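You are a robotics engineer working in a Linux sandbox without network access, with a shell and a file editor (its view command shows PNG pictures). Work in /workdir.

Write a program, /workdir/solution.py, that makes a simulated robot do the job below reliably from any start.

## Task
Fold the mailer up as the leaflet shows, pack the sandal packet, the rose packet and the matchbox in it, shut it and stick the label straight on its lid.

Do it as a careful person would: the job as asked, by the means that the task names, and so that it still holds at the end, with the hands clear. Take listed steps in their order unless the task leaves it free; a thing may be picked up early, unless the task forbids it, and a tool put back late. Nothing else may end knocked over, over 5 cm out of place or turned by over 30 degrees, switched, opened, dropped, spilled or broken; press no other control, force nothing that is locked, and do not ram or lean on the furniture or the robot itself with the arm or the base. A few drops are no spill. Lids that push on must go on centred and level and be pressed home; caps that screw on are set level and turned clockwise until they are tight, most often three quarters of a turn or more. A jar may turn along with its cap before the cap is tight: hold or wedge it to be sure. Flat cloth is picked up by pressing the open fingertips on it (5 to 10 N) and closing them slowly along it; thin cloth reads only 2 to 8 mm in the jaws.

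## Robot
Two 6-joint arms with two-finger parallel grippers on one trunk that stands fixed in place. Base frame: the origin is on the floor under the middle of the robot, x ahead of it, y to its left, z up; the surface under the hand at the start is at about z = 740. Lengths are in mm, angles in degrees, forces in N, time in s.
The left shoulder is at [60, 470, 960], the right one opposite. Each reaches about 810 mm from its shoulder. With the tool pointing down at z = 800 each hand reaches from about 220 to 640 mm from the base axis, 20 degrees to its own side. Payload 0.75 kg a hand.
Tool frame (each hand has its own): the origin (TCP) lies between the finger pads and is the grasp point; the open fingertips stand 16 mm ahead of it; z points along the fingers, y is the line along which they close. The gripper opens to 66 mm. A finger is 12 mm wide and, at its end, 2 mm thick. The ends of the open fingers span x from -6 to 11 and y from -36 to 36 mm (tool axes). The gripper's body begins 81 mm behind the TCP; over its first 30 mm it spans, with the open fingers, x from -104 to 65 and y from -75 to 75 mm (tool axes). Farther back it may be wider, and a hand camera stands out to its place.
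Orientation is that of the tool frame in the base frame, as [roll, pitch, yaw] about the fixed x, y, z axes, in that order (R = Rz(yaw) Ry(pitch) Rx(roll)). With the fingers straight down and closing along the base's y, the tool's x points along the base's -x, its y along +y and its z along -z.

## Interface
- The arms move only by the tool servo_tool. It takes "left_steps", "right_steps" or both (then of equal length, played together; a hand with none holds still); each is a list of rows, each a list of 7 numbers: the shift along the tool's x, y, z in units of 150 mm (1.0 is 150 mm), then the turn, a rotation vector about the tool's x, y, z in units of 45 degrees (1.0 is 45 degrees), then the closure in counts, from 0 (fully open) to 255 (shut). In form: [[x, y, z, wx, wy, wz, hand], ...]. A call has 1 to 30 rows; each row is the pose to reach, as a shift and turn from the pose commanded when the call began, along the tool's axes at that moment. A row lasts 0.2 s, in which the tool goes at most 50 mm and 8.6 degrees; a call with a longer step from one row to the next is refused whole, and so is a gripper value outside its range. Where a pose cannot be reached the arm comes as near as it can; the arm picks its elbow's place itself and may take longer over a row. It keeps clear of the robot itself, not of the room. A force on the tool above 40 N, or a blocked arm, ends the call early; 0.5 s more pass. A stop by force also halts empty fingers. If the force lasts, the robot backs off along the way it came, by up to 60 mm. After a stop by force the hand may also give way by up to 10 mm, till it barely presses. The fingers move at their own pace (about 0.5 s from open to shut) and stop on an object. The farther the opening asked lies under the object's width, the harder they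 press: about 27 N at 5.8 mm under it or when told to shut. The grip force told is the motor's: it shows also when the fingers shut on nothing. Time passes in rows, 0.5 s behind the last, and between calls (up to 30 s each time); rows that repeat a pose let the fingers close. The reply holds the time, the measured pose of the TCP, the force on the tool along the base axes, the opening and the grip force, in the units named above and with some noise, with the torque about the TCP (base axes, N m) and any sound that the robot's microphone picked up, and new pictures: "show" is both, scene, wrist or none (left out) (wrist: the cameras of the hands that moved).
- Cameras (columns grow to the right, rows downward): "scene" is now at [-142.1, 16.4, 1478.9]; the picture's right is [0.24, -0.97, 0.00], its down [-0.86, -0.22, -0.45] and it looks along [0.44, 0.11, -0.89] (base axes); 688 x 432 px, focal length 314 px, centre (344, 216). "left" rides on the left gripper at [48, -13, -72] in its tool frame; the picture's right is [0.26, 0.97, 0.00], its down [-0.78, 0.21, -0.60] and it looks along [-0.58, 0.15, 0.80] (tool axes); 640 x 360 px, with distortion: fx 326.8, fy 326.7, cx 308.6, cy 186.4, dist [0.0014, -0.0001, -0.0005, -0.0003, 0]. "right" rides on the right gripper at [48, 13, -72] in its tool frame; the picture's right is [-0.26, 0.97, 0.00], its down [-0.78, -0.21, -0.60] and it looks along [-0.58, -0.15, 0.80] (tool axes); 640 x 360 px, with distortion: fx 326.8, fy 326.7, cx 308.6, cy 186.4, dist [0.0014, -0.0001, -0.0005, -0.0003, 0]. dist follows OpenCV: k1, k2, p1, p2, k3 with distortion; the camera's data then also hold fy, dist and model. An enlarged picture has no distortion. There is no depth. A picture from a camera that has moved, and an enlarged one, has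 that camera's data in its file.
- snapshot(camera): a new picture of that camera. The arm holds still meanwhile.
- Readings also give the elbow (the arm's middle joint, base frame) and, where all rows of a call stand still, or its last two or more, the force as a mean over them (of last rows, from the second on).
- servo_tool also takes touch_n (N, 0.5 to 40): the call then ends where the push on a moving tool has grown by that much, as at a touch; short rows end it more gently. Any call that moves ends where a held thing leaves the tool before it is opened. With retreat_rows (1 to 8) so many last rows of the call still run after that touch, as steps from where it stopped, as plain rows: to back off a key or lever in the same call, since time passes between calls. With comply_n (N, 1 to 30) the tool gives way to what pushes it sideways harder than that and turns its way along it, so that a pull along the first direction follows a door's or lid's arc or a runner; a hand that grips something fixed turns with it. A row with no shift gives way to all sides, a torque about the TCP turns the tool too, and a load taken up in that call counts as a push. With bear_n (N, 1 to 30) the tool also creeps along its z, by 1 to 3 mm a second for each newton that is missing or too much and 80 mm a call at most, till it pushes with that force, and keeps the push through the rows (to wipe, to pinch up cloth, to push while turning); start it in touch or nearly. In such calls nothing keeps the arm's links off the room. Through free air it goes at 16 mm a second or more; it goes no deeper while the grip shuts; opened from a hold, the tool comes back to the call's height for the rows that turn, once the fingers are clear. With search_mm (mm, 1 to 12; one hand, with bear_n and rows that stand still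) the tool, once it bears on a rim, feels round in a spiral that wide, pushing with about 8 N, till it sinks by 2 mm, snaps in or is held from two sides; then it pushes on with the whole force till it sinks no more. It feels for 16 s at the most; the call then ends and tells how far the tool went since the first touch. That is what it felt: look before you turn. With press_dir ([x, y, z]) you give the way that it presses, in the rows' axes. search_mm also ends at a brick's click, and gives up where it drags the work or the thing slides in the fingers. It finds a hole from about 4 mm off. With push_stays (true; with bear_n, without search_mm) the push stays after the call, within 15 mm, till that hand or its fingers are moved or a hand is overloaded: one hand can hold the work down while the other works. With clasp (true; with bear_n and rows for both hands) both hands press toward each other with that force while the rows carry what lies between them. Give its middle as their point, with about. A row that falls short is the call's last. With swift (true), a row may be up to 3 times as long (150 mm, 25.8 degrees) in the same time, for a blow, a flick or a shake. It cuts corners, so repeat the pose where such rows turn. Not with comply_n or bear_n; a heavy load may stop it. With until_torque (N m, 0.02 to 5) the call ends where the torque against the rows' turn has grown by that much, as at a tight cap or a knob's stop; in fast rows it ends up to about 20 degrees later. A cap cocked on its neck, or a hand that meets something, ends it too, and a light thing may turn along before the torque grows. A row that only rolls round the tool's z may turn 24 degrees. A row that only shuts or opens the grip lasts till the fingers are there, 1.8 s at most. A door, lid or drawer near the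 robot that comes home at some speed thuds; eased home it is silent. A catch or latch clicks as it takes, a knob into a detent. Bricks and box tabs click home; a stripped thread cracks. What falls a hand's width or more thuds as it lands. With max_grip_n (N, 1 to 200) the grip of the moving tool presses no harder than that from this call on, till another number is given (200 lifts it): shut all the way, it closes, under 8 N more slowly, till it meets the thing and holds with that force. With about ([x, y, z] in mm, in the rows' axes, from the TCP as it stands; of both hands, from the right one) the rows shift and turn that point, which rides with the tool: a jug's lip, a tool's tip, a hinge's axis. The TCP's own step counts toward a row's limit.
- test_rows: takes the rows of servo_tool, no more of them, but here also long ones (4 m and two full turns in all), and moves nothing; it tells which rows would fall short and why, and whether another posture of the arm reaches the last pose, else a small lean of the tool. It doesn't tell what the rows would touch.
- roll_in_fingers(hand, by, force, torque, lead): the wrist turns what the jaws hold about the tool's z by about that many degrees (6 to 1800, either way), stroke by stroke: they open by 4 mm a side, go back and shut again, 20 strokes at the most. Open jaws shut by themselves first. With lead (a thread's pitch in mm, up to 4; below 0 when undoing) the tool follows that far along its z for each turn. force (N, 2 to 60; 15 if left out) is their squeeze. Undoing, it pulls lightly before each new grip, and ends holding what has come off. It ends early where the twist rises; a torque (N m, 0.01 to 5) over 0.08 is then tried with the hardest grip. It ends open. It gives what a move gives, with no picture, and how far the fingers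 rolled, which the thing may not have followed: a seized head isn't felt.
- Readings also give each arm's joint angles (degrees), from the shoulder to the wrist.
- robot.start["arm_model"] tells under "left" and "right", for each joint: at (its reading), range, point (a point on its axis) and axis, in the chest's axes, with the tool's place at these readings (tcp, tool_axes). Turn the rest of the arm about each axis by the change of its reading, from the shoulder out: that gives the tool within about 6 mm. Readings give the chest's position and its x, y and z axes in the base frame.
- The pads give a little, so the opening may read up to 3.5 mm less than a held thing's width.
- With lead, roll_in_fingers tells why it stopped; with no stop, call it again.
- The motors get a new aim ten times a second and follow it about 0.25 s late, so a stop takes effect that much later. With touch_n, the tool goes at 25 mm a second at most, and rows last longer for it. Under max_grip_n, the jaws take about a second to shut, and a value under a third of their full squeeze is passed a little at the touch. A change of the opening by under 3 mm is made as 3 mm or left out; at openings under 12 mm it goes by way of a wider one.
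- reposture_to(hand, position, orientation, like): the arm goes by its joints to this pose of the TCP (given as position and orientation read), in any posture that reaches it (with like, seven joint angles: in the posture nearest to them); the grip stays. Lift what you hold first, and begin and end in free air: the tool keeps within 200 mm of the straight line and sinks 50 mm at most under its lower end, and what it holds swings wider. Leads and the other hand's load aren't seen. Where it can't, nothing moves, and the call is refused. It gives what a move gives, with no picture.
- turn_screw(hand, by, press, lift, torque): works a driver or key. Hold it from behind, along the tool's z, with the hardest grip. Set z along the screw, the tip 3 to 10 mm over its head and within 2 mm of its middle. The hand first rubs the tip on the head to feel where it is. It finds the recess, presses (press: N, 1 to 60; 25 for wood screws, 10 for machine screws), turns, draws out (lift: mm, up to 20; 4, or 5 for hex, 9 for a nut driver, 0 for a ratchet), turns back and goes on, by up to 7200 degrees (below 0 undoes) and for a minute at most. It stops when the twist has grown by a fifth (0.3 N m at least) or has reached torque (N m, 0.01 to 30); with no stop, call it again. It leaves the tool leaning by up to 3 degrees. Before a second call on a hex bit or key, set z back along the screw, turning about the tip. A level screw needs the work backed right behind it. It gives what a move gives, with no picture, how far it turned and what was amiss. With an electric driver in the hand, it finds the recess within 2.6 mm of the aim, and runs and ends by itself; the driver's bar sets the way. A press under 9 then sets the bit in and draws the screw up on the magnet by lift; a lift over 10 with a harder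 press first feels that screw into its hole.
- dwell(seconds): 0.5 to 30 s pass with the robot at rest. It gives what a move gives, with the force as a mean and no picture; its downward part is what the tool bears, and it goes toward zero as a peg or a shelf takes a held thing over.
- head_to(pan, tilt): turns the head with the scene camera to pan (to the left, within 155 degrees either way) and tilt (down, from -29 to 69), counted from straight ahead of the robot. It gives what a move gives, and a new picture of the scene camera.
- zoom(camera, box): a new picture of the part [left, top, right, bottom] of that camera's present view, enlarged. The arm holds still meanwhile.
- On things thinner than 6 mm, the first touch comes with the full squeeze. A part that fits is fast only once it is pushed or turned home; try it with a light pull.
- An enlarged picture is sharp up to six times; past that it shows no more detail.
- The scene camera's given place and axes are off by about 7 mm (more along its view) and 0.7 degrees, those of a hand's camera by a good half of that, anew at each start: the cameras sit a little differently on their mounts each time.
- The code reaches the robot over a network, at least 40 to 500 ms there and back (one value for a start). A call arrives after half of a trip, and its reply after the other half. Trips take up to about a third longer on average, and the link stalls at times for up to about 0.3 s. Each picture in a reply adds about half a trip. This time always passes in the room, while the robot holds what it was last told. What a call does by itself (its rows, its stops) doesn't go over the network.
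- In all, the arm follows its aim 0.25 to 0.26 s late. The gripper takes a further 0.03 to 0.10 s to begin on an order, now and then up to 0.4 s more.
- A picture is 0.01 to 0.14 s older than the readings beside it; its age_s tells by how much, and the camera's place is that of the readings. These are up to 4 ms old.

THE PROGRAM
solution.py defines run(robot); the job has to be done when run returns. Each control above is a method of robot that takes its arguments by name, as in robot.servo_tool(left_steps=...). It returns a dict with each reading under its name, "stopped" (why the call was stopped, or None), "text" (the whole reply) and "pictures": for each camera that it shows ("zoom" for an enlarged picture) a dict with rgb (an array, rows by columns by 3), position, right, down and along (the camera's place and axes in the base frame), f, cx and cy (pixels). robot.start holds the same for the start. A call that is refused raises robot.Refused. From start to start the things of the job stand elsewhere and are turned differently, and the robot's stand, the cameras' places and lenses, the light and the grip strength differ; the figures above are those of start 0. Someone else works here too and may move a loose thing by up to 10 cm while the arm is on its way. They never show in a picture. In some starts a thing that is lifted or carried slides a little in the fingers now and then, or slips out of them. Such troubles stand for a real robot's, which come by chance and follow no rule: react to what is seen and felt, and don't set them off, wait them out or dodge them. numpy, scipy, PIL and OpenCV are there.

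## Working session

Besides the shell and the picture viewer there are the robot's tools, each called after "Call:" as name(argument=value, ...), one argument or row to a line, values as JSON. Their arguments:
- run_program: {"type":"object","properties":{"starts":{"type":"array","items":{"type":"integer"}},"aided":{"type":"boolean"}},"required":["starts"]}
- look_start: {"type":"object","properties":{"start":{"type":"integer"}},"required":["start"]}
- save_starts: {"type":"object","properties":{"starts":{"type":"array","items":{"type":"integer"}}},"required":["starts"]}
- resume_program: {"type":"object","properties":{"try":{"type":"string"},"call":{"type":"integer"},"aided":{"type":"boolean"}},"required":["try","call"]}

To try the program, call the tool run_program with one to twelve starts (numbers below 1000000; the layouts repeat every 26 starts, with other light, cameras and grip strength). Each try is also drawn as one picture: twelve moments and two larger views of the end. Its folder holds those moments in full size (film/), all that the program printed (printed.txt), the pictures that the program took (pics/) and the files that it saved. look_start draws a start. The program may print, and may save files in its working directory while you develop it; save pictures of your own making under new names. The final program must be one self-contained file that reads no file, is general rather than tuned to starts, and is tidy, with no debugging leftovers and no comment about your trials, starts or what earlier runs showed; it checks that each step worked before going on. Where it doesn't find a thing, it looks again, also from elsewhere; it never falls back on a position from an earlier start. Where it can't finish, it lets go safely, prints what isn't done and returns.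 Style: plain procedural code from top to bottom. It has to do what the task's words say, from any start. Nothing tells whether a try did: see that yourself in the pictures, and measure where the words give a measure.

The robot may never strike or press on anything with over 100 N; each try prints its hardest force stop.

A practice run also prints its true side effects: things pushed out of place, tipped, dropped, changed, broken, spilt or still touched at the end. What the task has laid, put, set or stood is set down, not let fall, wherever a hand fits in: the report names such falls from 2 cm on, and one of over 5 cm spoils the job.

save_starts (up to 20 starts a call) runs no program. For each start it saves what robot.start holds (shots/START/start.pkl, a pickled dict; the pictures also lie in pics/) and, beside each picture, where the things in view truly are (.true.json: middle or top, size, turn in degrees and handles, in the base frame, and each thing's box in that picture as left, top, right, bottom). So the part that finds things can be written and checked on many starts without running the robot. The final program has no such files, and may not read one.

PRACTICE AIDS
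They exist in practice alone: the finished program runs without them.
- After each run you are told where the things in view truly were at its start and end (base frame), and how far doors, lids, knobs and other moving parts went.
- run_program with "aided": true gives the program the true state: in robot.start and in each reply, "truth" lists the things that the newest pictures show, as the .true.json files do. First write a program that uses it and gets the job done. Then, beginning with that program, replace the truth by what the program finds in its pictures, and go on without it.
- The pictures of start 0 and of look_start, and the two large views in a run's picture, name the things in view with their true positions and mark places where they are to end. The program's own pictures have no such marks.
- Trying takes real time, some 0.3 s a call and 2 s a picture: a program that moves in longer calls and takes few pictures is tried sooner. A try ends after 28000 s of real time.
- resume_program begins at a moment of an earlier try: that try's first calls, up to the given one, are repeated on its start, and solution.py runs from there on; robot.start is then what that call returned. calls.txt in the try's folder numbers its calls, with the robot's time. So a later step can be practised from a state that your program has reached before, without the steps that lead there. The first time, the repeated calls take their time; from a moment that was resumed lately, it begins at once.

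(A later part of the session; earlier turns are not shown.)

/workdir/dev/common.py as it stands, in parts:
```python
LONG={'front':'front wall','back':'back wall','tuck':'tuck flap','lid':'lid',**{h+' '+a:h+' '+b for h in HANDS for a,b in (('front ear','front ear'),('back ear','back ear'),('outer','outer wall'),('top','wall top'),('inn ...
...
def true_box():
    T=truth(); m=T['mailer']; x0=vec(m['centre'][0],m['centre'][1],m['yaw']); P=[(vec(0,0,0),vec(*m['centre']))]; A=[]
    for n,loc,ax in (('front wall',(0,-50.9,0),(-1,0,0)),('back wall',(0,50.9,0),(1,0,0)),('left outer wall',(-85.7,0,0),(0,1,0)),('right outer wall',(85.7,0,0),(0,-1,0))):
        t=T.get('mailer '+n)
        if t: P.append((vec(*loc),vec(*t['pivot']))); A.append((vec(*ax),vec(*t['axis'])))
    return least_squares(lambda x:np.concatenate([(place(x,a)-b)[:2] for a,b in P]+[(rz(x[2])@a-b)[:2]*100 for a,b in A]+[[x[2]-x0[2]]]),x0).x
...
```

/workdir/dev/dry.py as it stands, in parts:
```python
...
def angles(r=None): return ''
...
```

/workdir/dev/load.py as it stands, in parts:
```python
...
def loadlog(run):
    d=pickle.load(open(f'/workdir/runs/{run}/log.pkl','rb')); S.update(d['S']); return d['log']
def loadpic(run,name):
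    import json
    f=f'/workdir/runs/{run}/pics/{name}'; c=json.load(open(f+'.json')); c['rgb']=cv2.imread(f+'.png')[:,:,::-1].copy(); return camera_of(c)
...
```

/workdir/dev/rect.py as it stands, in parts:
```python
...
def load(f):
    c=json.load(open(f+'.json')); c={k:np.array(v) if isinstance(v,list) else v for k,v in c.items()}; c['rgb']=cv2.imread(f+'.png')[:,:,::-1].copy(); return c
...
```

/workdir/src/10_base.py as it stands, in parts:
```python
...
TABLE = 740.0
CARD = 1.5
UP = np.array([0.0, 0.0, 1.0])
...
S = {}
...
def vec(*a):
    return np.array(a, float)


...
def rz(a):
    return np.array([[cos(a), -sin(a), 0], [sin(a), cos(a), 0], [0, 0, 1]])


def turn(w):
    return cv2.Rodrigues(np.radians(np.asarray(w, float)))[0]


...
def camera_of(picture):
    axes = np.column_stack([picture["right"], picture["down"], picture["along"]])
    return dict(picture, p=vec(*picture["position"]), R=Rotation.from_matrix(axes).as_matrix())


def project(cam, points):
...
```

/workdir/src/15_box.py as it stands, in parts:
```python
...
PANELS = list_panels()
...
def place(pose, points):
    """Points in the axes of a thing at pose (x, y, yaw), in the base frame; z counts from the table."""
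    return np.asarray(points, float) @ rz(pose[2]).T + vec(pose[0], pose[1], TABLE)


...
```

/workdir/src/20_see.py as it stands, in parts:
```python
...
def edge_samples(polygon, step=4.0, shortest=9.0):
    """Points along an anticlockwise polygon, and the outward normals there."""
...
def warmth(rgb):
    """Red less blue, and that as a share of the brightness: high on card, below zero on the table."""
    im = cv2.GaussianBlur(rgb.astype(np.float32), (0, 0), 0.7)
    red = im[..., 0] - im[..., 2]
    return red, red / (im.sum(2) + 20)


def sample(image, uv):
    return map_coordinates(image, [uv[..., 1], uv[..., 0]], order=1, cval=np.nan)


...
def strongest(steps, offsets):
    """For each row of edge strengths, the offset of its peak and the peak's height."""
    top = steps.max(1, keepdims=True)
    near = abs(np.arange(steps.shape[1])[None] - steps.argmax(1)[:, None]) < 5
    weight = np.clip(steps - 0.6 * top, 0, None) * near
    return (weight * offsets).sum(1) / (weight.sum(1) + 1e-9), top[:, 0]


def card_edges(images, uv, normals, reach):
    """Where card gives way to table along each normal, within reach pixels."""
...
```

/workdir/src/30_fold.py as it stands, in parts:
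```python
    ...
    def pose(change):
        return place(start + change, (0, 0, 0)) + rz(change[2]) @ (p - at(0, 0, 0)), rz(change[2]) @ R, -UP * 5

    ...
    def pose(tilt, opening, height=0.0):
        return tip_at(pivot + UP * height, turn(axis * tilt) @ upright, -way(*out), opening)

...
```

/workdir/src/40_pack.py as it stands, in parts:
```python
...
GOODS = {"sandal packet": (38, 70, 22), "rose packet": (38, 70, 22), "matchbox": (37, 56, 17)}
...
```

View /workdir/view/a.png

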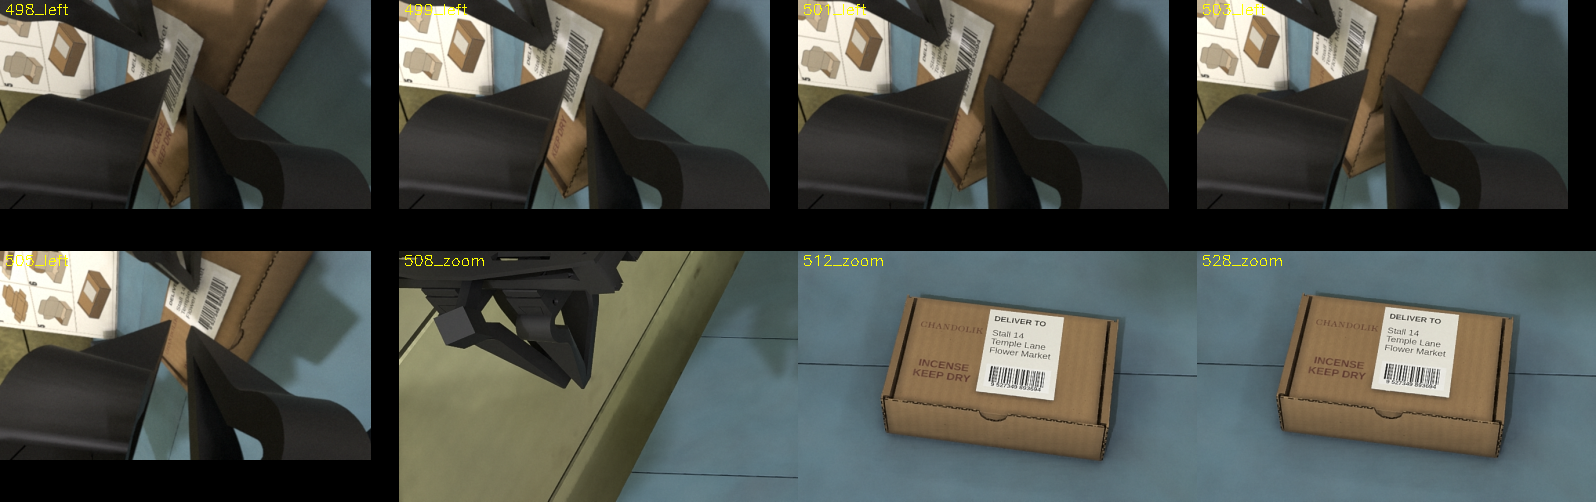

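```bash
cd /workdir
mkdir -p dev/bak && cp -r src dev/bak/src_065; for f in load e8 e16 e17 e18 e19 e15; do echo "# $f"; cat dev/$f.py; done; grep -h "pry\|raise_side" runs/039*/solution.py | tail -3
```

```text
# load
import glob,pickle,sys
for f in sorted(glob.glob('/workdir/src/*.py')): exec(open(f).read())
np.set_printoptions(precision=2,suppress=True,linewidth=200)
def note(*a): print(*a)
def loadlog(run):
    d=pickle.load(open(f'/workdir/runs/{run}/log.pkl','rb')); S.update(d['S']); return d['log']
def loadpic(run,name):
    import json
    f=f'/workdir/runs/{run}/pics/{name}'; c=json.load(open(f+'.json')); c['rgb']=cv2.imread(f+'.png')[:,:,::-1].copy(); return camera_of(c)
def jac(h,q):
    p,R=forward(h,q); J=np.zeros((6,6))
    for j in range(6):
        d=np.zeros(6); d[j]=.01; p2,R2=forward(h,q+d); J[:3,j]=(p2-p)/1000/np.radians(.01); J[3:,j]=turn_of(R2@R.T)/.01
    return J
# e8
def experiment():
    S['angles'].update(front=16)
    drag('left',vec(350,-15,-90)); park('left'); close('dragged'); follow_truth(); note(S['box']); checkpoint('placed')
    pry('left',(-35,-99),(0,-1,0),48,(1,0,0),20); follow_truth()
    pry('left',(-35,-99),(0,-1,0),48,(1,0,0),28,start=8,force=9,hold=3); follow_truth(); note(S['box']); checkpoint('front pried')
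    swing('left',shifted(aim_of('left'),way(-60,0,40)))
    press_floor('right', 45, 22, (0.7, 0, 1), 36, 14)
    raise_front_wall(); let_go('right'); follow_truth(); checkpoint('grasped')
    crease_back_wall(); close('down', zs=(0, 200)); follow_truth(); checkpoint('rolled')
    S['angles'].update(front=80,back=75); S['watch']=['lid','tuck','left wing','right wing']
    press_floor('right', 45, -5, (0.7, -0.1, 1), 24, 14)
    crease_front_wall(); let_go('right'); park('right'); follow_truth(); checkpoint('walls')
    press_floor('left', -50, 0, (-0.7, -0.05, 1), 30, 14)
    fold_ears('right'); checkpoint('ears')
    pry('right',(185,-22),(1,0,0),47,(0,-1,0),28,force=8,hold=3); checkpoint('side pried')
    raise_side('right'); checkpoint('side up')
    roll_side('right'); park('right'); close('end', zs=(0, 200)); 
# e16
def experiment():
    S['angles'].update(front=76,back=66); S['watch']=['lid','tuck','left wing','right wing']
    press_floor('right', 120, -8, (0.15, -0.05, 1), 60, 12)
    fold_ear('left','back'); fold_ear('left','front'); park('left'); close('ears'); let_go('right'); park('right'); close('ears'); follow_truth(); checkpoint('left ears')
    press_floor('left', -120, -8, (-0.15, -0.05, 1), 60, 12)
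    fold_ear('right','back'); fold_ear('right','front'); close('ears'); checkpoint('ears')
# e17
def experiment():
    S['watch']=['lid','tuck','left wing','right wing']
    move('right',[shifted(aim_of('right'),way(70,-10,40))])
    ok=roll_side('right'); checkpoint('rolled')
    if not ok and 'DRY' not in globals(): note(click_side('right')); return
    move('right',[side_grasp('right',16)],opening=20,rest=2,max_grip_n=15)
    leave_ears('left')
    move('right',[side_grasp('right',16)],opening=0,rest=5,max_grip_n=15)
    park('left'); close('one side',zs=(0,200)); follow_truth(); checkpoint('one side')
    pry('left',(-185,-22),(-1,0,0),47,(0,-1,0),28,force=8,hold=3); checkpoint('side pried')
    raise_side('left'); checkpoint('side up')
    ok=roll_side('left'); checkpoint('rolled')
    if not ok: note(click_side('left'))
    for h in HANDS:
        move(h,[aim_of(h)],opening=24,rest=2,max_grip_n=200)
    for h in HANDS: move(h,[shifted(aim_of(h),way(0,-10,70))])
    park(*HANDS); close('two sides',zs=(0,200)); follow_truth(); checkpoint('two sides')
# e18
def experiment():
    S['watch']=['lid','tuck','left wing','right wing','right inner']
    S['angles'].update({'right outer':52,'right top':5,'right inner':10})
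    park('left'); pinch_front_wall('right'); note(state('right')); close('pinched', zs=(0,200)); follow_truth(); checkpoint('pinched')
    stand_walls('left'); close('held', zs=(0, 200))
    move('right',[aim_of('right')],step=4,rest=1)
    move('right',[aim_of('right')],opening=24,rest=2,max_grip_n=200)
    move('right',[shifted(aim_of('right'),way(0,-15,80))],show='both')
    close('free', zs=(0,200)); wait(10); close('free', zs=(0,200)); follow_truth(); checkpoint('held')
# e19
def experiment():
    S['watch']=['lid','tuck','left wing','right wing']; S['angles'].update(front=88,back=88)
    close('goods',xs=(-100,330),ys=(-110,280))
    P={n:true_good(n) for n in GOODS} if 'DRY' not in globals() else dict(zip(GOODS,(vec(479,-261,126),vec(578,-277,-85),vec(311,-288,-100))))
    for n in GOODS:
        if n=='matchbox': spread_packets()
        pack(n,P[n]); close(n); note(goods_in_box())
    move('right',[shifted(aim_of('right'),way(200,-10,20))],step=30); park('right'); close('packed',zs=(0,200)); follow_truth(); note(goods_in_box()); checkpoint('packed')
# e15
def experiment():
    h='right'
    move(h,[shifted(pose_of(h),way(4,0,0))],rest=1)
    move(h,[shifted(aim_of(h),UP*90)],step=10); park(h); close('right gone',zs=(0,200))
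    p,R=aim_of('left')
    move('left',[(p,R),(p+UP*10,R)],step=3,rest=2); move('left',[(p+UP*80+way(-30,-25,0),R)]); park('left'); close('both gone',zs=(0,200))
    wait(20); close('later',zs=(0,200)); follow_truth(); checkpoint('free')
    R=leaning((0.1,-0.2,1),(0,1,0),(1,0,0))
    pose=tip_at(at(82.5,0,50),R)
    swing(h,shifted(pose,UP*60),0); move(h,[shifted(pose,UP*8)],rest=2)
    for f in (4,10,16,22):
        move(h,[(*pose,-UP*f)],step=4,rest=3,show='both'); note(f,state(h),angles(),[x for x in S['reply'].get('text','').split('\n') if 'click' in x or 'sound' in x])
    let_go(h); park(h); close('end',zs=(0,200))
def raise_side(hand):
    pry('right',(185,-22),(1,0,0),47,(0,-1,0),28,force=8,hold=3); checkpoint('side pried')
    raise_side('right'); park('right'); let_go('left'); close('up', zs=(0,200)); follow_truth(); checkpoint('side up')
```

```bash
cd /workdir && cat > /tmp/col.py <<'E'
exec(open('/workdir/dev/load.py').read())
import json
rows=[]
for s in range(26):
    st=pickle.load(open(f'/workdir/shots/{s}/start.pkl','rb')); cam=camera_of(st['pictures']['scene']); rgb=cam['rgb'].astype(float)
    t=json.load(open(glob.glob(f'/workdir/shots/{s}/pics/*scene.true.json')[0])); t=t if isinstance(t,list) else t.get('things',t); T={x['name']:x for x in t}
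    def col(p,r=1):
        u,v=project(cam,vec(*p)).round().astype(int); 
        return np.median(rgb[v-r:v+r+1,u-r:u+r+1].reshape(-1,3),0).astype(int).tolist() if 0<u<687 and 0<v<431 else None
    m=T['mailer']; pose=vec(*m['centre'][:2],m['yaw'])
    o=[col(place(pose,(0,130,1)),3),col((650,330,740),3),col(vec(*st['right_position'])+vec(0,0,150),2)]
    for n in GOODS:
        o.append(col(vec(*T[n]['centre'])+vec(0,0,10),2) if n in T else None)
    print(s,*o)
E
python3 /tmp/col.py | tr -d ' ' | sed 's/\]\[/ /g'
```

```text
0[128,108,80 64,82,83 42,42,39 178,122,71 168,121,126 151,138,69]
1[91,76,54 27,29,28 20,21,19 109,62,19 101,57,61 113,84,14]
2[154,125,88 78,96,91 59,56,48 174,106,42 152,81,87 182,149,55]
3[161,140,111 49,50,52 17,19,20 205,133,61 238,167,195 100,128,115]
4[165,135,94 74,91,83 39,37,35 165,93,32 145,84,85 187,152,33]
5[187,152,111 77,78,80 49,45,43 242,146,54 235,165,157 207,166,45]
6[145,119,86 77,96,100 22,21,20 206,132,58 153,91,87 199,163,44]
7[140,115,84 36,35,33 24,23,23 226,183,133 175,103,112 190,155,41]
8[143,110,76 78,90,85 46,42,37 174,98,37 172,92,95 164,130,35]
9[150,121,84 204,195,181 52,49,42 202,116,45 209,141,134 220,169,39]
10[175,149,106 82,103,96]None[194,116,39 232,143,155 251,217,78]
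11[138,115,85 64,78,76 24,25,23 152,90,32 185,131,128 179,147,38]
12[146,126,99 73,94,98 39,40,40 172,105,37 175,117,131 202,172,54]
13[130,107,77 60,75,73 42,42,39 149,99,49 32,29,26 150,95,27]
14[147,119,86 78,94,98 47,44,42 187,120,60 214,153,146 80,59,35]
15[128,104,75 60,74,70 37,37,34 155,98,45 159,98,93 173,116,36]
16[142,122,90 58,60,61 28,30,28 208,166,105 192,140,131 169,145,35]
17[128,112,84 40,45,43 39,41,41 157,95,30 150,89,100 132,46,24]
18[161,140,107 51,54,52 36,36,37 189,120,51 184,130,129 215,183,61]
19[134,113,79 45,48,45 40,40,39 178,130,74 214,183,142 208,176,41]
20[145,120,89 43,44,42 50,50,48 150,88,50 156,89,95 72,90,69]
21[193,160,113 96,118,112 65,63,60 218,127,42 228,147,146 236,199,57]
22[133,111,82 45,47,44 27,28,27 102,57,19 152,91,98 151,127,39]
23[143,119,87 77,96,96 41,40,39 185,129,74 194,128,128 194,156,42]
24[177,150,119 76,95,98 46,46,49 220,132,48 232,143,176 192,159,65]
25[138,119,88 68,88,89 31,33,32 165,100,36 168,101,113 79,101,100]
```

```bash
cd /workdir && cat > src/22_track.py <<'E'


# ---------------------------------------------------------------- the mailer in a picture

def list_rims():
    rows = []
    for k, (_, _, _, outline) in enumerate(PANELS.values()):
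        points, outward = edge_samples(np.array(outline, float), 5.0, 7.0)
        rows += [(k, *p[:2], CARD / 2, *np.cross(n, UP)) for p, n in zip(points, outward)]
    rows = np.array(rows)
    return rows[:, 0].astype(int), rows[:, 1:4], rows[:, 4:]


RIM_PANEL, RIM_POINTS, RIM_ALONG = list_rims()


def panel_frames(pose, angles):
    """The turns and shifts that take each panel's points from the flat blank to the base frame."""
    frames = {"floor": (rz(pose[2]), vec(pose[0], pose[1], TABLE))}
    for name, (parent, crease, out, _) in list(PANELS.items())[1:]:
        pivot, M = vec(*crease, CARD / 2), turn(vec(out[1], -out[0], 0) * angles[name])
        frames[name] = frames[parent][0] @ M, frames[parent][0] @ (pivot - M @ pivot) + frames[parent][1]
    return np.array([f[0] for f in frames.values()]), np.array([f[1] for f in frames.values()])


def carried(frames, panels, points):
    return np.einsum("nij,nj->ni", frames[0][panels], points) + frames[1][panels]


def mailer_mask(cam, frames):
    mask = np.zeros(cam["rgb"].shape[:2], np.uint8)
    for (_, _, _, outline), M, shift in zip(PANELS.values(), *frames):
        for z in (0, CARD):
            corners = project(cam, np.c_[outline, np.full(len(outline), z)] @ M.T + shift)
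            cv2.fillPoly(mask, [np.round(corners * 16).astype(np.int32)], 1, shift=4)
    return cv2.morphologyEx(mask, cv2.MORPH_CLOSE, np.ones((7, 7), np.uint8))


def silhouette(cam, frames):
    """Points on the mailer's outline in a picture: their panels, places in the flat blank, pixels and outward normals."""
    middle = carried(frames, RIM_PANEL, RIM_POINTS)
    uv = project(cam, middle)
    along = project(cam, carried(frames, RIM_PANEL, RIM_POINTS + RIM_ALONG)) - uv
    length = np.linalg.norm(along, axis=1, keepdims=True)
    normals = along[:, ::-1] * (1, -1) / (length + 1e-9)
    thick = ((project(cam, carried(frames, RIM_PANEL, RIM_POINTS + UP * CARD / 2)) - uv) * normals).sum(1)
    mask = mailer_mask(cam, frames).astype(float)
    ahead, behind = (sample(mask, uv + sign * normals * (abs(thick)[:, None] + 2.5)) for sign in (1, -1))
    sign = np.sign(behind - ahead)
    keep = (abs(behind - ahead) > 0.9) & (length[:, 0] > 0.3 * np.median(length))
    points = (RIM_POINTS + np.outer(np.sign(thick) * sign, UP) * CARD / 2)[keep]
    return RIM_PANEL[keep], points, project(cam, carried(frames, RIM_PANEL[keep], points)), (normals * sign[:, None])[keep]


def fit_mailer(cam, pose, angles, doubts, reaches=(24, 12, 6, 3)):
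    """The mailer's pose, and the angles of the creases named in doubts (each with its spread), that fit its outline.
    Also the share of the outline that was found where it should be."""
    images, names = warmth(cam["rgb"]), list(doubts)
    start = np.r_[pose, [angles[name] for name in names]]
    x, spread, share = start, np.r_[30, 30, 10, list(doubts.values())], 0.0

    def frames_of(x):
        return panel_frames(x, {**angles, **dict(zip(names, x[3:]))})

    for reach in reaches:
        panels, points, uv, normals = silhouette(cam, frames_of(x))
        found, ok = card_edges(images, uv, normals, reach)
        if ok.sum() < 20:
            return pose, angles, 0.0

        def misfit(x):
            gaps = ((project(cam, carried(frames_of(x), panels[ok], points[ok])) - found[ok]) * normals[ok]).sum(1)
            return np.r_[gaps, (x - start) / spread * 2]

        def loss(z, count=ok.sum()):
            robust = np.arange(len(z)) < count
            return np.where(robust, [np.log1p(z), 1 / (1 + z), -1 / (1 + z)**2], [z, z * 0 + 1, z * 0])

        fit = least_squares(misfit, x, loss=loss, f_scale=max(0.8, reach / 4), xtol=1e-4, max_nfev=15)
        x, share = fit.x, (abs(fit.fun[:ok.sum()]) < 1.5).sum() / len(ok)
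    return x[:3], {**angles, **dict(zip(names, x[3:]))}, share
E
cat >> dev/load.py <<'E'
exec(open('/workdir/dev/common.py').read())
def zooms(run):
    "yield (log entry, camera with corrected pose, truth dict)"
    log=loadlog(run); E=[e for e in log if e['name']=='zoom']; F=sorted(glob.glob(f'/workdir/runs/{run}/pics/*_zoom.png'),key=lambda f:int(f.split('/')[-1].split('_')[0]))[-len(E):]
    for e,f in zip(E,F):
        c=dict(loadpic(run,f.split('/')[-1][:-4]),p=S['scene']['p'],R=S['scene']['R']); yield e,c,{t['name']:t for t in e['reply'].get('truth',[])}
def true_angles(T): return {n:T['mailer '+l]['now'] for n,l in LONG.items() if 'mailer '+l in T}
E
cat > /tmp/t1.py <<'E'
exec(open('/workdir/dev/load.py').read())
import time
np.set_printoptions(precision=1)
rng=np.random.default_rng(0); known={n:0. for n in PANELS}; out=[]
for run in sys.argv[1:]:
    for e,c,T in zooms(run+'_start13'):
        A=true_angles(T); known.update(A)
        if 'mailer' not in T or T['mailer']['tilt']>1: continue
        truth=lambda r=None:T
        tb=true_box()+S['bias']
        d={n:10 for n in ('front','back','lid','tuck','left outer','right outer','left wing','right wing','left inner','right inner','left back ear','right back ear','left front ear','right front ear')}
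        guess={n:v+(rng.normal()*4 if n in d else 0) for n,v in known.items()}
        t=time.time(); p,a,sh=fit_mailer(c,tb+rng.normal(size=3)*(4,4,2),guess,d)
        print(run,e['n'],'sh%.2f'%sh,p-tb,' '.join('%s %d%+d'%(''.join(w[0] for w in n.split()),A[n],round(a[n]-A[n])) for n in d if n in A and abs(A[n])>3),'%.1fs'%(time.time()-t))
        im=c['rgb'].copy(); _,_,uv,_=silhouette(c,panel_frames(p,a))
        for u in uv: cv2.circle(im,tuple(np.round(u).astype(int)),1,(255,0,0),-1)
        out.append(im)
out=out[::max(1,len(out)//6)][:6]
while len(out)%3: out.append(out[0]*0)
cv2.imwrite('/workdir/view/a.png',cv2.resize(np.vstack([np.hstack(out[i:i+3]) for i in range(0,len(out),3)])[:,:,::-1],None,fx=.75,fy=.75,interpolation=cv2.INTER_AREA))
E
python3 /tmp/t1.py 024 038 039 | cut -c1-170
```

```text
024 95 sh0.74 [ 0.1  0.4 -0. ] f 78+0 b 66-1 rbe 121-2 0.1s
024 98 sh0.74 [ 0.1  0.3 -0. ] f 75-2 b 65-1 rbe 124-4 rfe 126-3 0.1s
024 113 sh0.67 [ 0.1  0.4 -0.1] f 75+2 b 64-5 ro 6+1 ri 19+0 rfe 75+3 0.1s
024 115 sh0.65 [ 0.1  0.4 -0. ] f 75-5 b 64-5 ro 26+1 ri 26-1 rfe 75-2 0.1s
024 117 sh0.65 [ 0.2  0.6 -0.1] f 73+4 ro 66+0 ri 12+0 rbe 77+0 rfe 80+4 0.1s
024 119 sh0.56 [ 0.1  0.2 -0. ] f 73+0 ro 93+0 ri 12-3 rbe 97+2 rfe 101-1 0.1s
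024 125 sh0.62 [ 0.2  0.7 -0.1] f 73+0 ro 48+0 ri 27-1 rbe 74+0 rfe 75+0 0.1s
024 127 sh0.63 [ 0.1  0.6 -0.1] f 72+6 ro 70+0 ri 28-4 rbe 79-4 rfe 82-2 0.1s
024 129 sh0.62 [ 0.1  0.3 -0.3] f 72+6 ro 85+0 ri 28-3 rbe 87-9 rfe 87-1 0.1s
024 131 sh0.56 [ 0.1  0.2 -0.4] f 72-4 ro 89+0 ri 25+0 rbe 89-1 rfe 89-5 0.1s
024 133 sh0.52 [ 0.1  0.6 -0.3] f 72+4 ro 89-1 ri 25+3 rbe 89-1 rfe 89-1 0.1s
024 135 sh0.58 [ 0.1  0.1 -0.4] f 72+6 ro 84+0 ri 18+0 rbe 86-2 rfe 87-5 0.1s
024 137 sh0.56 [ 0.1  0.4 -0.1] f 72+4 ro 85+0 ri 18-6 rbe 87-1 rfe 87+2 0.1s
024 139 sh0.56 [-0.1  0.5 -0.1] f 71-9 ro 89-1 ri 14+6 rbe 89-6 rfe 89-4 0.1s
024 143 sh0.70 [ 0.3  0.3 -0. ] f 71-11 b 63-5 rfe 75+10 0.1s
038 94 sh0.72 [ 0.   0.6 -0.1] b 61-1 lbe 147-3 0.1s
038 100 sh0.75 [ 0.2  0.4 -0.1] f 72-3 lbe 88-3 lfe 143+0 0.1s
038 104 sh0.85 [ 0.   0.4 -0. ] f 72+3 b 61-3 lfe 85+3 0.1s
038 108 sh0.98 [-0.1  0.   0.2]  0.1s
038 115 sh0.76 [-0.   0.3 -0.1] b 60+1 lbe 88-1 rbe 145-1 lfe 85-2 0.1s
038 121 sh0.78 [ 0.1  0.2 -0.1] f 72-4 lbe 88-1 rbe 87-6 lfe 85-1 rfe 142+2 0.1s
038 124 sh0.84 [0.1 0.1 0. ] lbe 88-1 rbe 87+0 lfe 85+8 rfe 84+0 0.1s
039 142 sh0.71 [ 0.1  0.5 -0.1] f 73-4 b 60-4 ro 7+1 ri 19-1 lbe 88+5 rbe 87+0 lfe 85+1 rfe 84+0 0.1s
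039 144 sh0.65 [ 0.1  0.1 -0. ] f 73-1 b 60-2 ro 26+1 ri 26+0 lbe 88+6 rbe 87+0 lfe 85+0 rfe 84-1 0.1s
039 146 sh0.57 [ 0.1  0.4 -0. ] f 73-1 b 60-2 ro 66+0 ri 13+0 lbe 88-12 rbe 87+4 lfe 85-1 rfe 84+3 0.1s
039 148 sh0.46 [-0.  -0.6 -0. ] f 73-2 b 60-6 ro 94+1 ri 13+5 lbe 88+8 rbe 97+4 lfe 85-4 rfe 103-1 0.1s
039 154 sh0.67 [-0.   0.3 -0.1] f 73-12 b 60-1 lbe 88+0 rbe 87+0 lfe 85-2 rfe 84+2 0.2s
```

View /workdir/view/a.png

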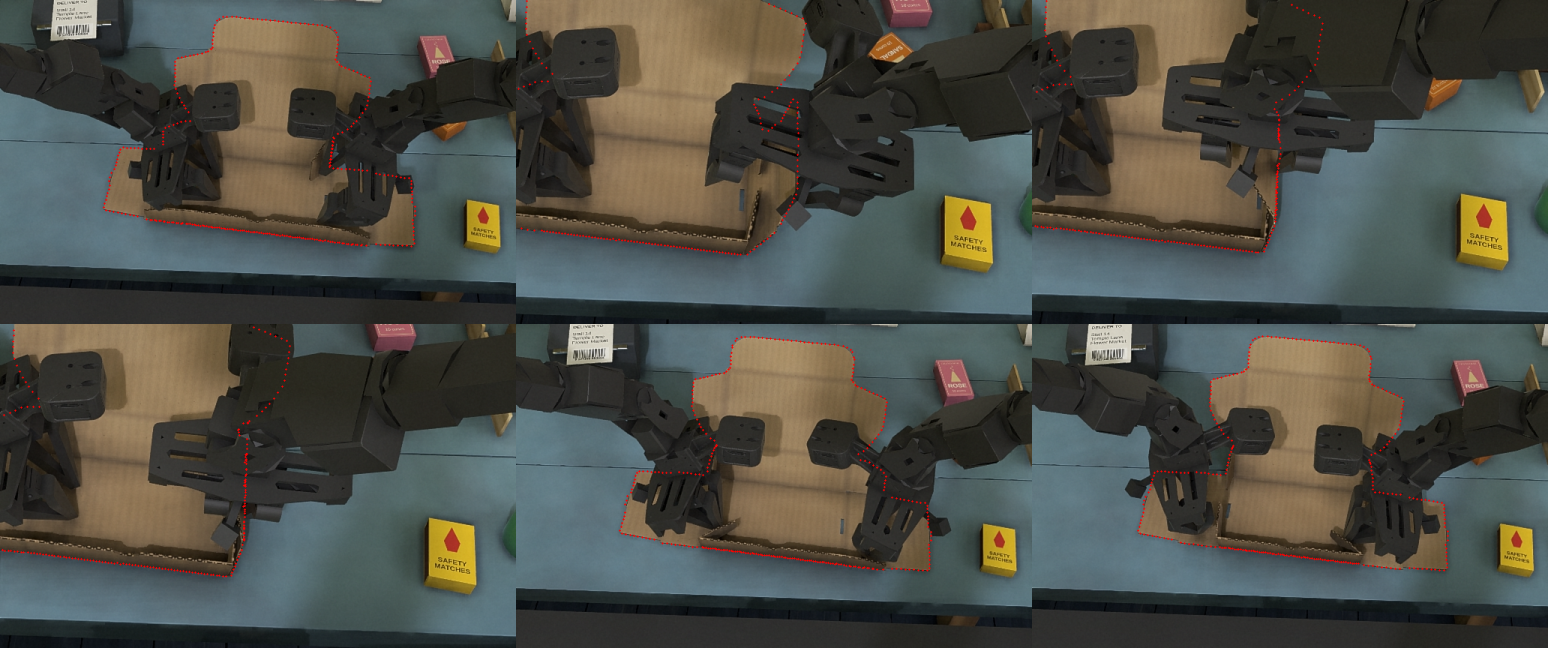

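```bash
cd /workdir && cat > /tmp/t2.py <<'E'
exec(open('/workdir/dev/load.py').read())
out=[]
for run,ns in (('038',(108,)),('039',(154,)),('045',(221,)),('047',(281,))):
    for e,c,T in zooms(run+'_start13'):
        if e['n'] in ns:
            u,v=project(c,place(e['box'],(0,10,30))); s=c['f']/1400
            out.append(cv2.warpAffine(c['rgb'],np.array([[1,0,-u],[0,1,-v]])*2/s+np.array([[0,0,380],[0,0,220]]),(760,440),flags=cv2.INTER_CUBIC)); print(c['f'])
cv2.imwrite('/workdir/view/a.png',np.vstack([np.hstack(out[i:i+2]) for i in range(0,len(out),2)])[:,:,::-1])
E
python3 /tmp/t2.py
```

```text
941.6
816.5
827.1
827.1
```

View /workdir/view/a.png

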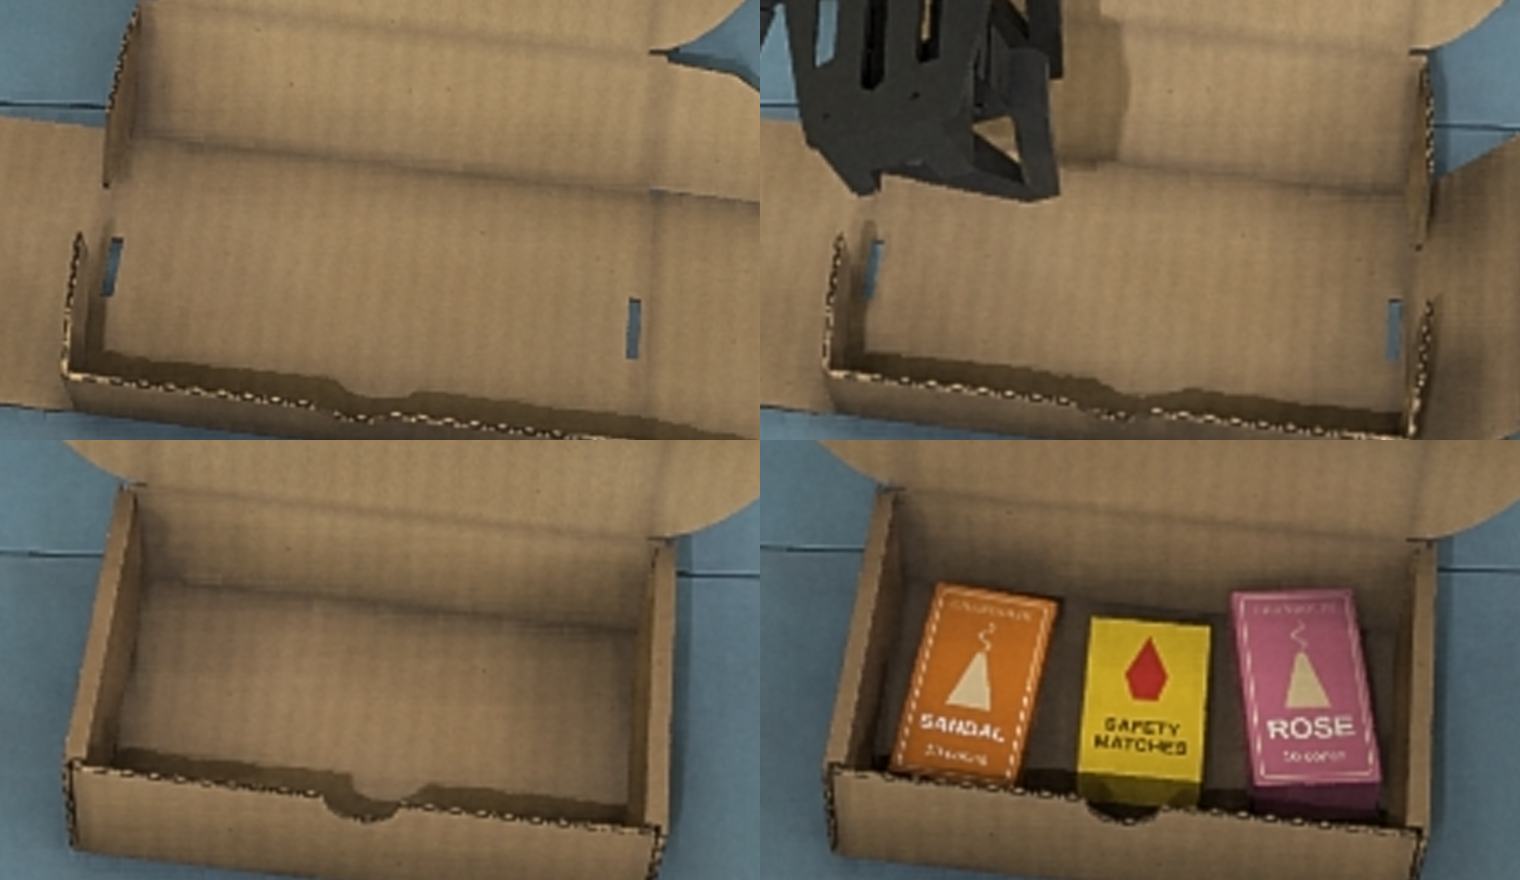

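```bash
cd /workdir && python3 - <<'E'
s=open('/workdir/src/22_track.py').read()
a=s.index('def list_rims'); b=s.index('def panel_frames')
s=s[:a]+'''def list_rims():
    """Points round all panels: each one's panel, place in the flat blank, way outward, and whether it is on a cut."""
    rows = []
    for k, (name, (_, _, _, outline)) in enumerate(PANELS.items()):
        creases = [panel[1:3] for other, panel in PANELS.items() if name in (other, panel[0]) and panel[0]]
        for p, n in zip(*edge_samples(np.array(outline, float), 5.0, 7.0)):
            rows.append((k, *p[:2], CARD / 2, *n, all(abs((p[:2] - spot) @ out) > 1 for spot, out in creases)))
    rows = np.array(rows)
    return rows[:, 0].astype(int), rows[:, 1:4], rows[:, 4:7], rows[:, 7] > 0


def map_panels():
    chart = np.full((400, 400), 255, np.uint8)
    for k, (_, _, _, outline) in enumerate(PANELS.values()):
        cv2.fillPoly(chart, [np.round(np.array(outline) + (200, 120)).astype(np.int32)], k)
    return chart


RIM_PANEL, RIM_POINTS, RIM_OUTWARD, RIM_CUT = list_rims()
PANEL_CHART = map_panels()


'''+s[b:]
a=s.index('def silhouette')
s=s[:a]+'''def hidden_by_mailer(cam, frames, points):
    hidden = np.zeros(len(points), bool)
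    for k, (M, shift) in enumerate(zip(*frames)):
        eye, ends = (cam["p"] - shift) @ M - UP * CARD / 2, (points - shift) @ M - UP * CARD / 2
        crossing = eye + (ends - eye) * (eye[2] / (eye[2] - ends[:, 2:] + 1e-9))
        u, v = np.clip(crossing[:, :2] + (200, 120), 0, 399).astype(int).T
        hidden |= (ends[:, 2] * np.sign(eye[2]) < -1) & (PANEL_CHART[v, u] == k)
    return hidden


def rim_normals(cam, frames):
    """The rim points' pixels, the rims' normals there, and whether a rim is seen from the side well enough."""
    uv = project(cam, carried(frames, RIM_PANEL, RIM_POINTS))
    along = project(cam, carried(frames, RIM_PANEL, RIM_POINTS + np.cross(RIM_OUTWARD, UP))) - uv
    length = np.linalg.norm(along, axis=1, keepdims=True)
    return uv, along[:, ::-1] * (1, -1) / (length + 1e-9), length[:, 0] > 0.3 * np.median(length)


def outline_marks(cam, frames, images, reach):
    """Points on the mailer's outline: their panels, places in the flat blank, normals, where they were found, and if."""
    uv, normals, clear = rim_normals(cam, frames)
    thick = ((project(cam, carried(frames, RIM_PANEL, RIM_POINTS + UP * CARD / 2)) - uv) * normals).sum(1)
    mask = mailer_mask(cam, frames).astype(float)
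    ahead, behind = (sample(mask, uv + sign * normals * (abs(thick)[:, None] + 2.5)) for sign in (1, -1))
    keep, sign = (abs(behind - ahead) > 0.9) & clear, np.sign(behind - ahead)
    points, normals = (RIM_POINTS + np.outer(np.sign(thick) * sign, UP) * CARD / 2)[keep], (normals * sign[:, None])[keep]
    found, ok = card_edges(images, project(cam, carried(frames, RIM_PANEL[keep], points)), normals, reach)
    return RIM_PANEL[keep], points, normals, found, ok


def flute_marks(cam, frames, images, reach):
    """The same for cut edges that face the camera, which the pattern of their flutes tells from shadows."""
    uv, normals, clear = rim_normals(cam, frames)
    points = carried(frames, RIM_PANEL, RIM_POINTS)
    facing = ((carried(frames, RIM_PANEL, RIM_POINTS + RIM_OUTWARD) - points) * (cam["p"] - points)).sum(1)
    keep = RIM_CUT & clear & (facing > 0.6 * np.linalg.norm(cam["p"] - points, axis=1)) & ~hidden_by_mailer(cam, frames, points)
    uv, normals, offsets = uv[keep], normals[keep], np.arange(-reach, reach + 0.01, 0.5)
    line = uv[:, None] + offsets[None, :, None] * normals[:, None]
    patch = sample(cam["rgb"][..., 0].astype(np.float32), line[:, :, None] + np.arange(-6, 7)[:, None] * (normals[:, ::-1] * (1, -1))[:, None, None])
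    ripple = np.median(abs(patch[..., 4:] - 2 * patch[..., 2:-2] + patch[..., :-4]), 2) / (patch.mean(2) + 30)
    shift, strength = strongest(np.nan_to_num(ripple * (sample(images[1], line) > 0.08)), offsets)
    return RIM_PANEL[keep], RIM_POINTS[keep], normals, uv + shift[:, None] * normals, strength > 0.15


def fit_mailer(cam, pose, angles, doubts, reaches=(24, 12, 6, 3)):
    """The mailer's pose, and the angles of the creases named in doubts (each with its spread), that fit its edges.
    Also the share of its outline that was found where it should be."""
    images, names = warmth(cam["rgb"]), list(doubts)
    start = np.r_[pose, [angles[name] for name in names]]
    x, spread, share = start, np.r_[30, 30, 10, list(doubts.values())], 0.0

    def frames_of(x):
        return panel_frames(x, {**angles, **dict(zip(names, x[3:]))})

    for reach in reaches:
        outline, flutes = (marks(cam, frames_of(x), images, reach) for marks in (outline_marks, flute_marks))
        panels, points, normals, found = (np.concatenate([a[outline[4]], b[flutes[4]]]) for a, b in zip(outline[:4], flutes))
        if outline[4].sum() < 20:
            return pose, angles, 0.0

        def misfit(x):
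            return np.r_[((project(cam, carried(frames_of(x), panels, points)) - found) * normals).sum(1), (x - start) / spread * 2]

        def loss(z):
            return np.where(np.arange(len(z)) < len(panels), [np.log1p(z), 1 / (1 + z), -1 / (1 + z)**2], [z, z * 0 + 1, z * 0])

        fit = least_squares(misfit, x, loss=loss, f_scale=max(0.8, reach / 4), xtol=1e-4, max_nfev=15)
        x, share = fit.x, (abs(fit.fun[:outline[4].sum()]) < 1.5).sum() / len(outline[4])
    return x[:3], {**angles, **dict(zip(names, x[3:]))}, share
'''
open('/workdir/src/22_track.py','w').write(s)
s=open('/tmp/t1.py').read()
s=s.replace("_,_,uv,_=silhouette(c,panel_frames(p,a))","m=flute_marks(c,panel_frames(p,a),warmth(c['rgb']),4); uv=m[3][m[4]]")
s=s.replace("        print(run,","        ERR.append({**{n:a[n]-A[n] for n in d if n in A and abs(A[n])>3},'x':p[0]-tb[0],'y':p[1]-tb[1],'yaw':p[2]-tb[2]})\n        if max(abs(v) for v in ERR[-1].values())>7 or abs(p-tb).max()>1.5: print(run,").replace("out=[]","out=[]; ERR=[]")
s+='''
for n in ['x','y','yaw']+list(d):
    v=np.array([e[n] for e in ERR if n in e])
    if len(v): print('%s n%d %.1f+-%.1f'%(n,len(v),np.median(v),v.std()),end='; ')
'''
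open('/tmp/t1.py','w').write(s)
E
python3 /tmp/t1.py 024 038 039 044 045 047 | cut -c1-500
```

```text
024 119 sh0.52 [0.1 0.3 0. ] f 73+0 ro 93+0 ri 12-12 rbe 97+9 rfe 101+1 0.2s
024 127 sh0.62 [ 0.1 -0.  -0. ] f 72+0 ro 70+0 ri 28-5 rbe 79-7 rfe 82+1 0.1s
024 129 sh0.67 [ 0.1  0.5 -0.3] f 72+0 ro 85-1 ri 28-2 rbe 87-8 rfe 87-8 0.1s
024 131 sh0.57 [ 0.1  0.3 -0.4] f 72+0 ro 89+0 ri 25+9 rbe 89-1 rfe 89-5 0.2s
024 133 sh0.54 [ 0.1  0.4 -0.3] f 72+0 ro 89+0 ri 25+12 rbe 89-1 rfe 89-2 0.1s
024 137 sh0.55 [ 0.1  0.4 -0.1] f 72+0 ro 85+0 ri 18-5 rbe 87-1 rfe 87-8 0.1s
039 142 sh0.66 [ 0.1  0.3 -0. ] f 73+0 b 60-4 ro 7+1 ri 19-1 lbe 88+9 rbe 87+0 lfe 85+0 rfe 84+0 0.1s
039 146 sh0.58 [0.  0.1 0. ] f 73+0 b 60-2 ro 66+0 ri 13+0 lbe 88-12 rbe 87+1 lfe 85-4 rfe 84+0 0.2s
045 201 sh0.52 [1.7 1.4 0.6] lo 6+3 ro 89+1 li 19-2 ri 94-1 lbe 86+1 rbe 89-5 lfe 85-2 rfe 89+2 0.2s
045 203 sh0.47 [2.2 0.9 0.2] lo 24+4 ro 89+4 li 26+4 ri 93-4 lbe 86+0 rbe 89+0 lfe 85-2 rfe 89+3 0.2s
045 205 sh0.45 [2.1 1.6 0.4] lo 64+3 ro 89+3 li 12+3 ri 93-6 lbe 86-1 rbe 89-4 lfe 87-1 rfe 89+2 0.2s
045 207 sh0.33 [1.8 0.8 0.4] lo 90-1 ro 89+1 li 12-3 ri 93+3 lbe 90-5 rbe 89+3 lfe 90-6 rfe 89+1 0.2s
047 298 sh0.72 [-0.5  0.5 -0.1] f 89+1 b 90-3 l 6+5 ro 89-2 lw 66+1 rw 3-3 ri 91-8 0.2s
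047 302 sh0.40 [-0.3  0.1 -0.3] f 89+0 b 91+1 l 31-2 t 29-8 ro 89+2 lw 63+2 rw 3-6 ri 91+2 0.2s
x n47 0.0+-0.6; y n47 0.3+-0.3; yaw n47 -0.0+-0.2; front n33 -0.0+-0.4; back n23 -1.5+-2.3; lid n3 2.8+-2.9; tuck n2 -1.2+-7.0; left outer n6 1.4+-1.8; right outer n31 0.2+-1.7; left wing n6 1.4+-1.9; right wing n8 -0.4+-3.3; left inner n7 0.6+-2.5; right inner n30 -0.8+-4.8; left back ear n18 -0.6+-4.3; right back ear n27 -0.8+-3.5; left front ear n19 -0.5+-2.0; right front ear n31 0.3+-2.7; 
```

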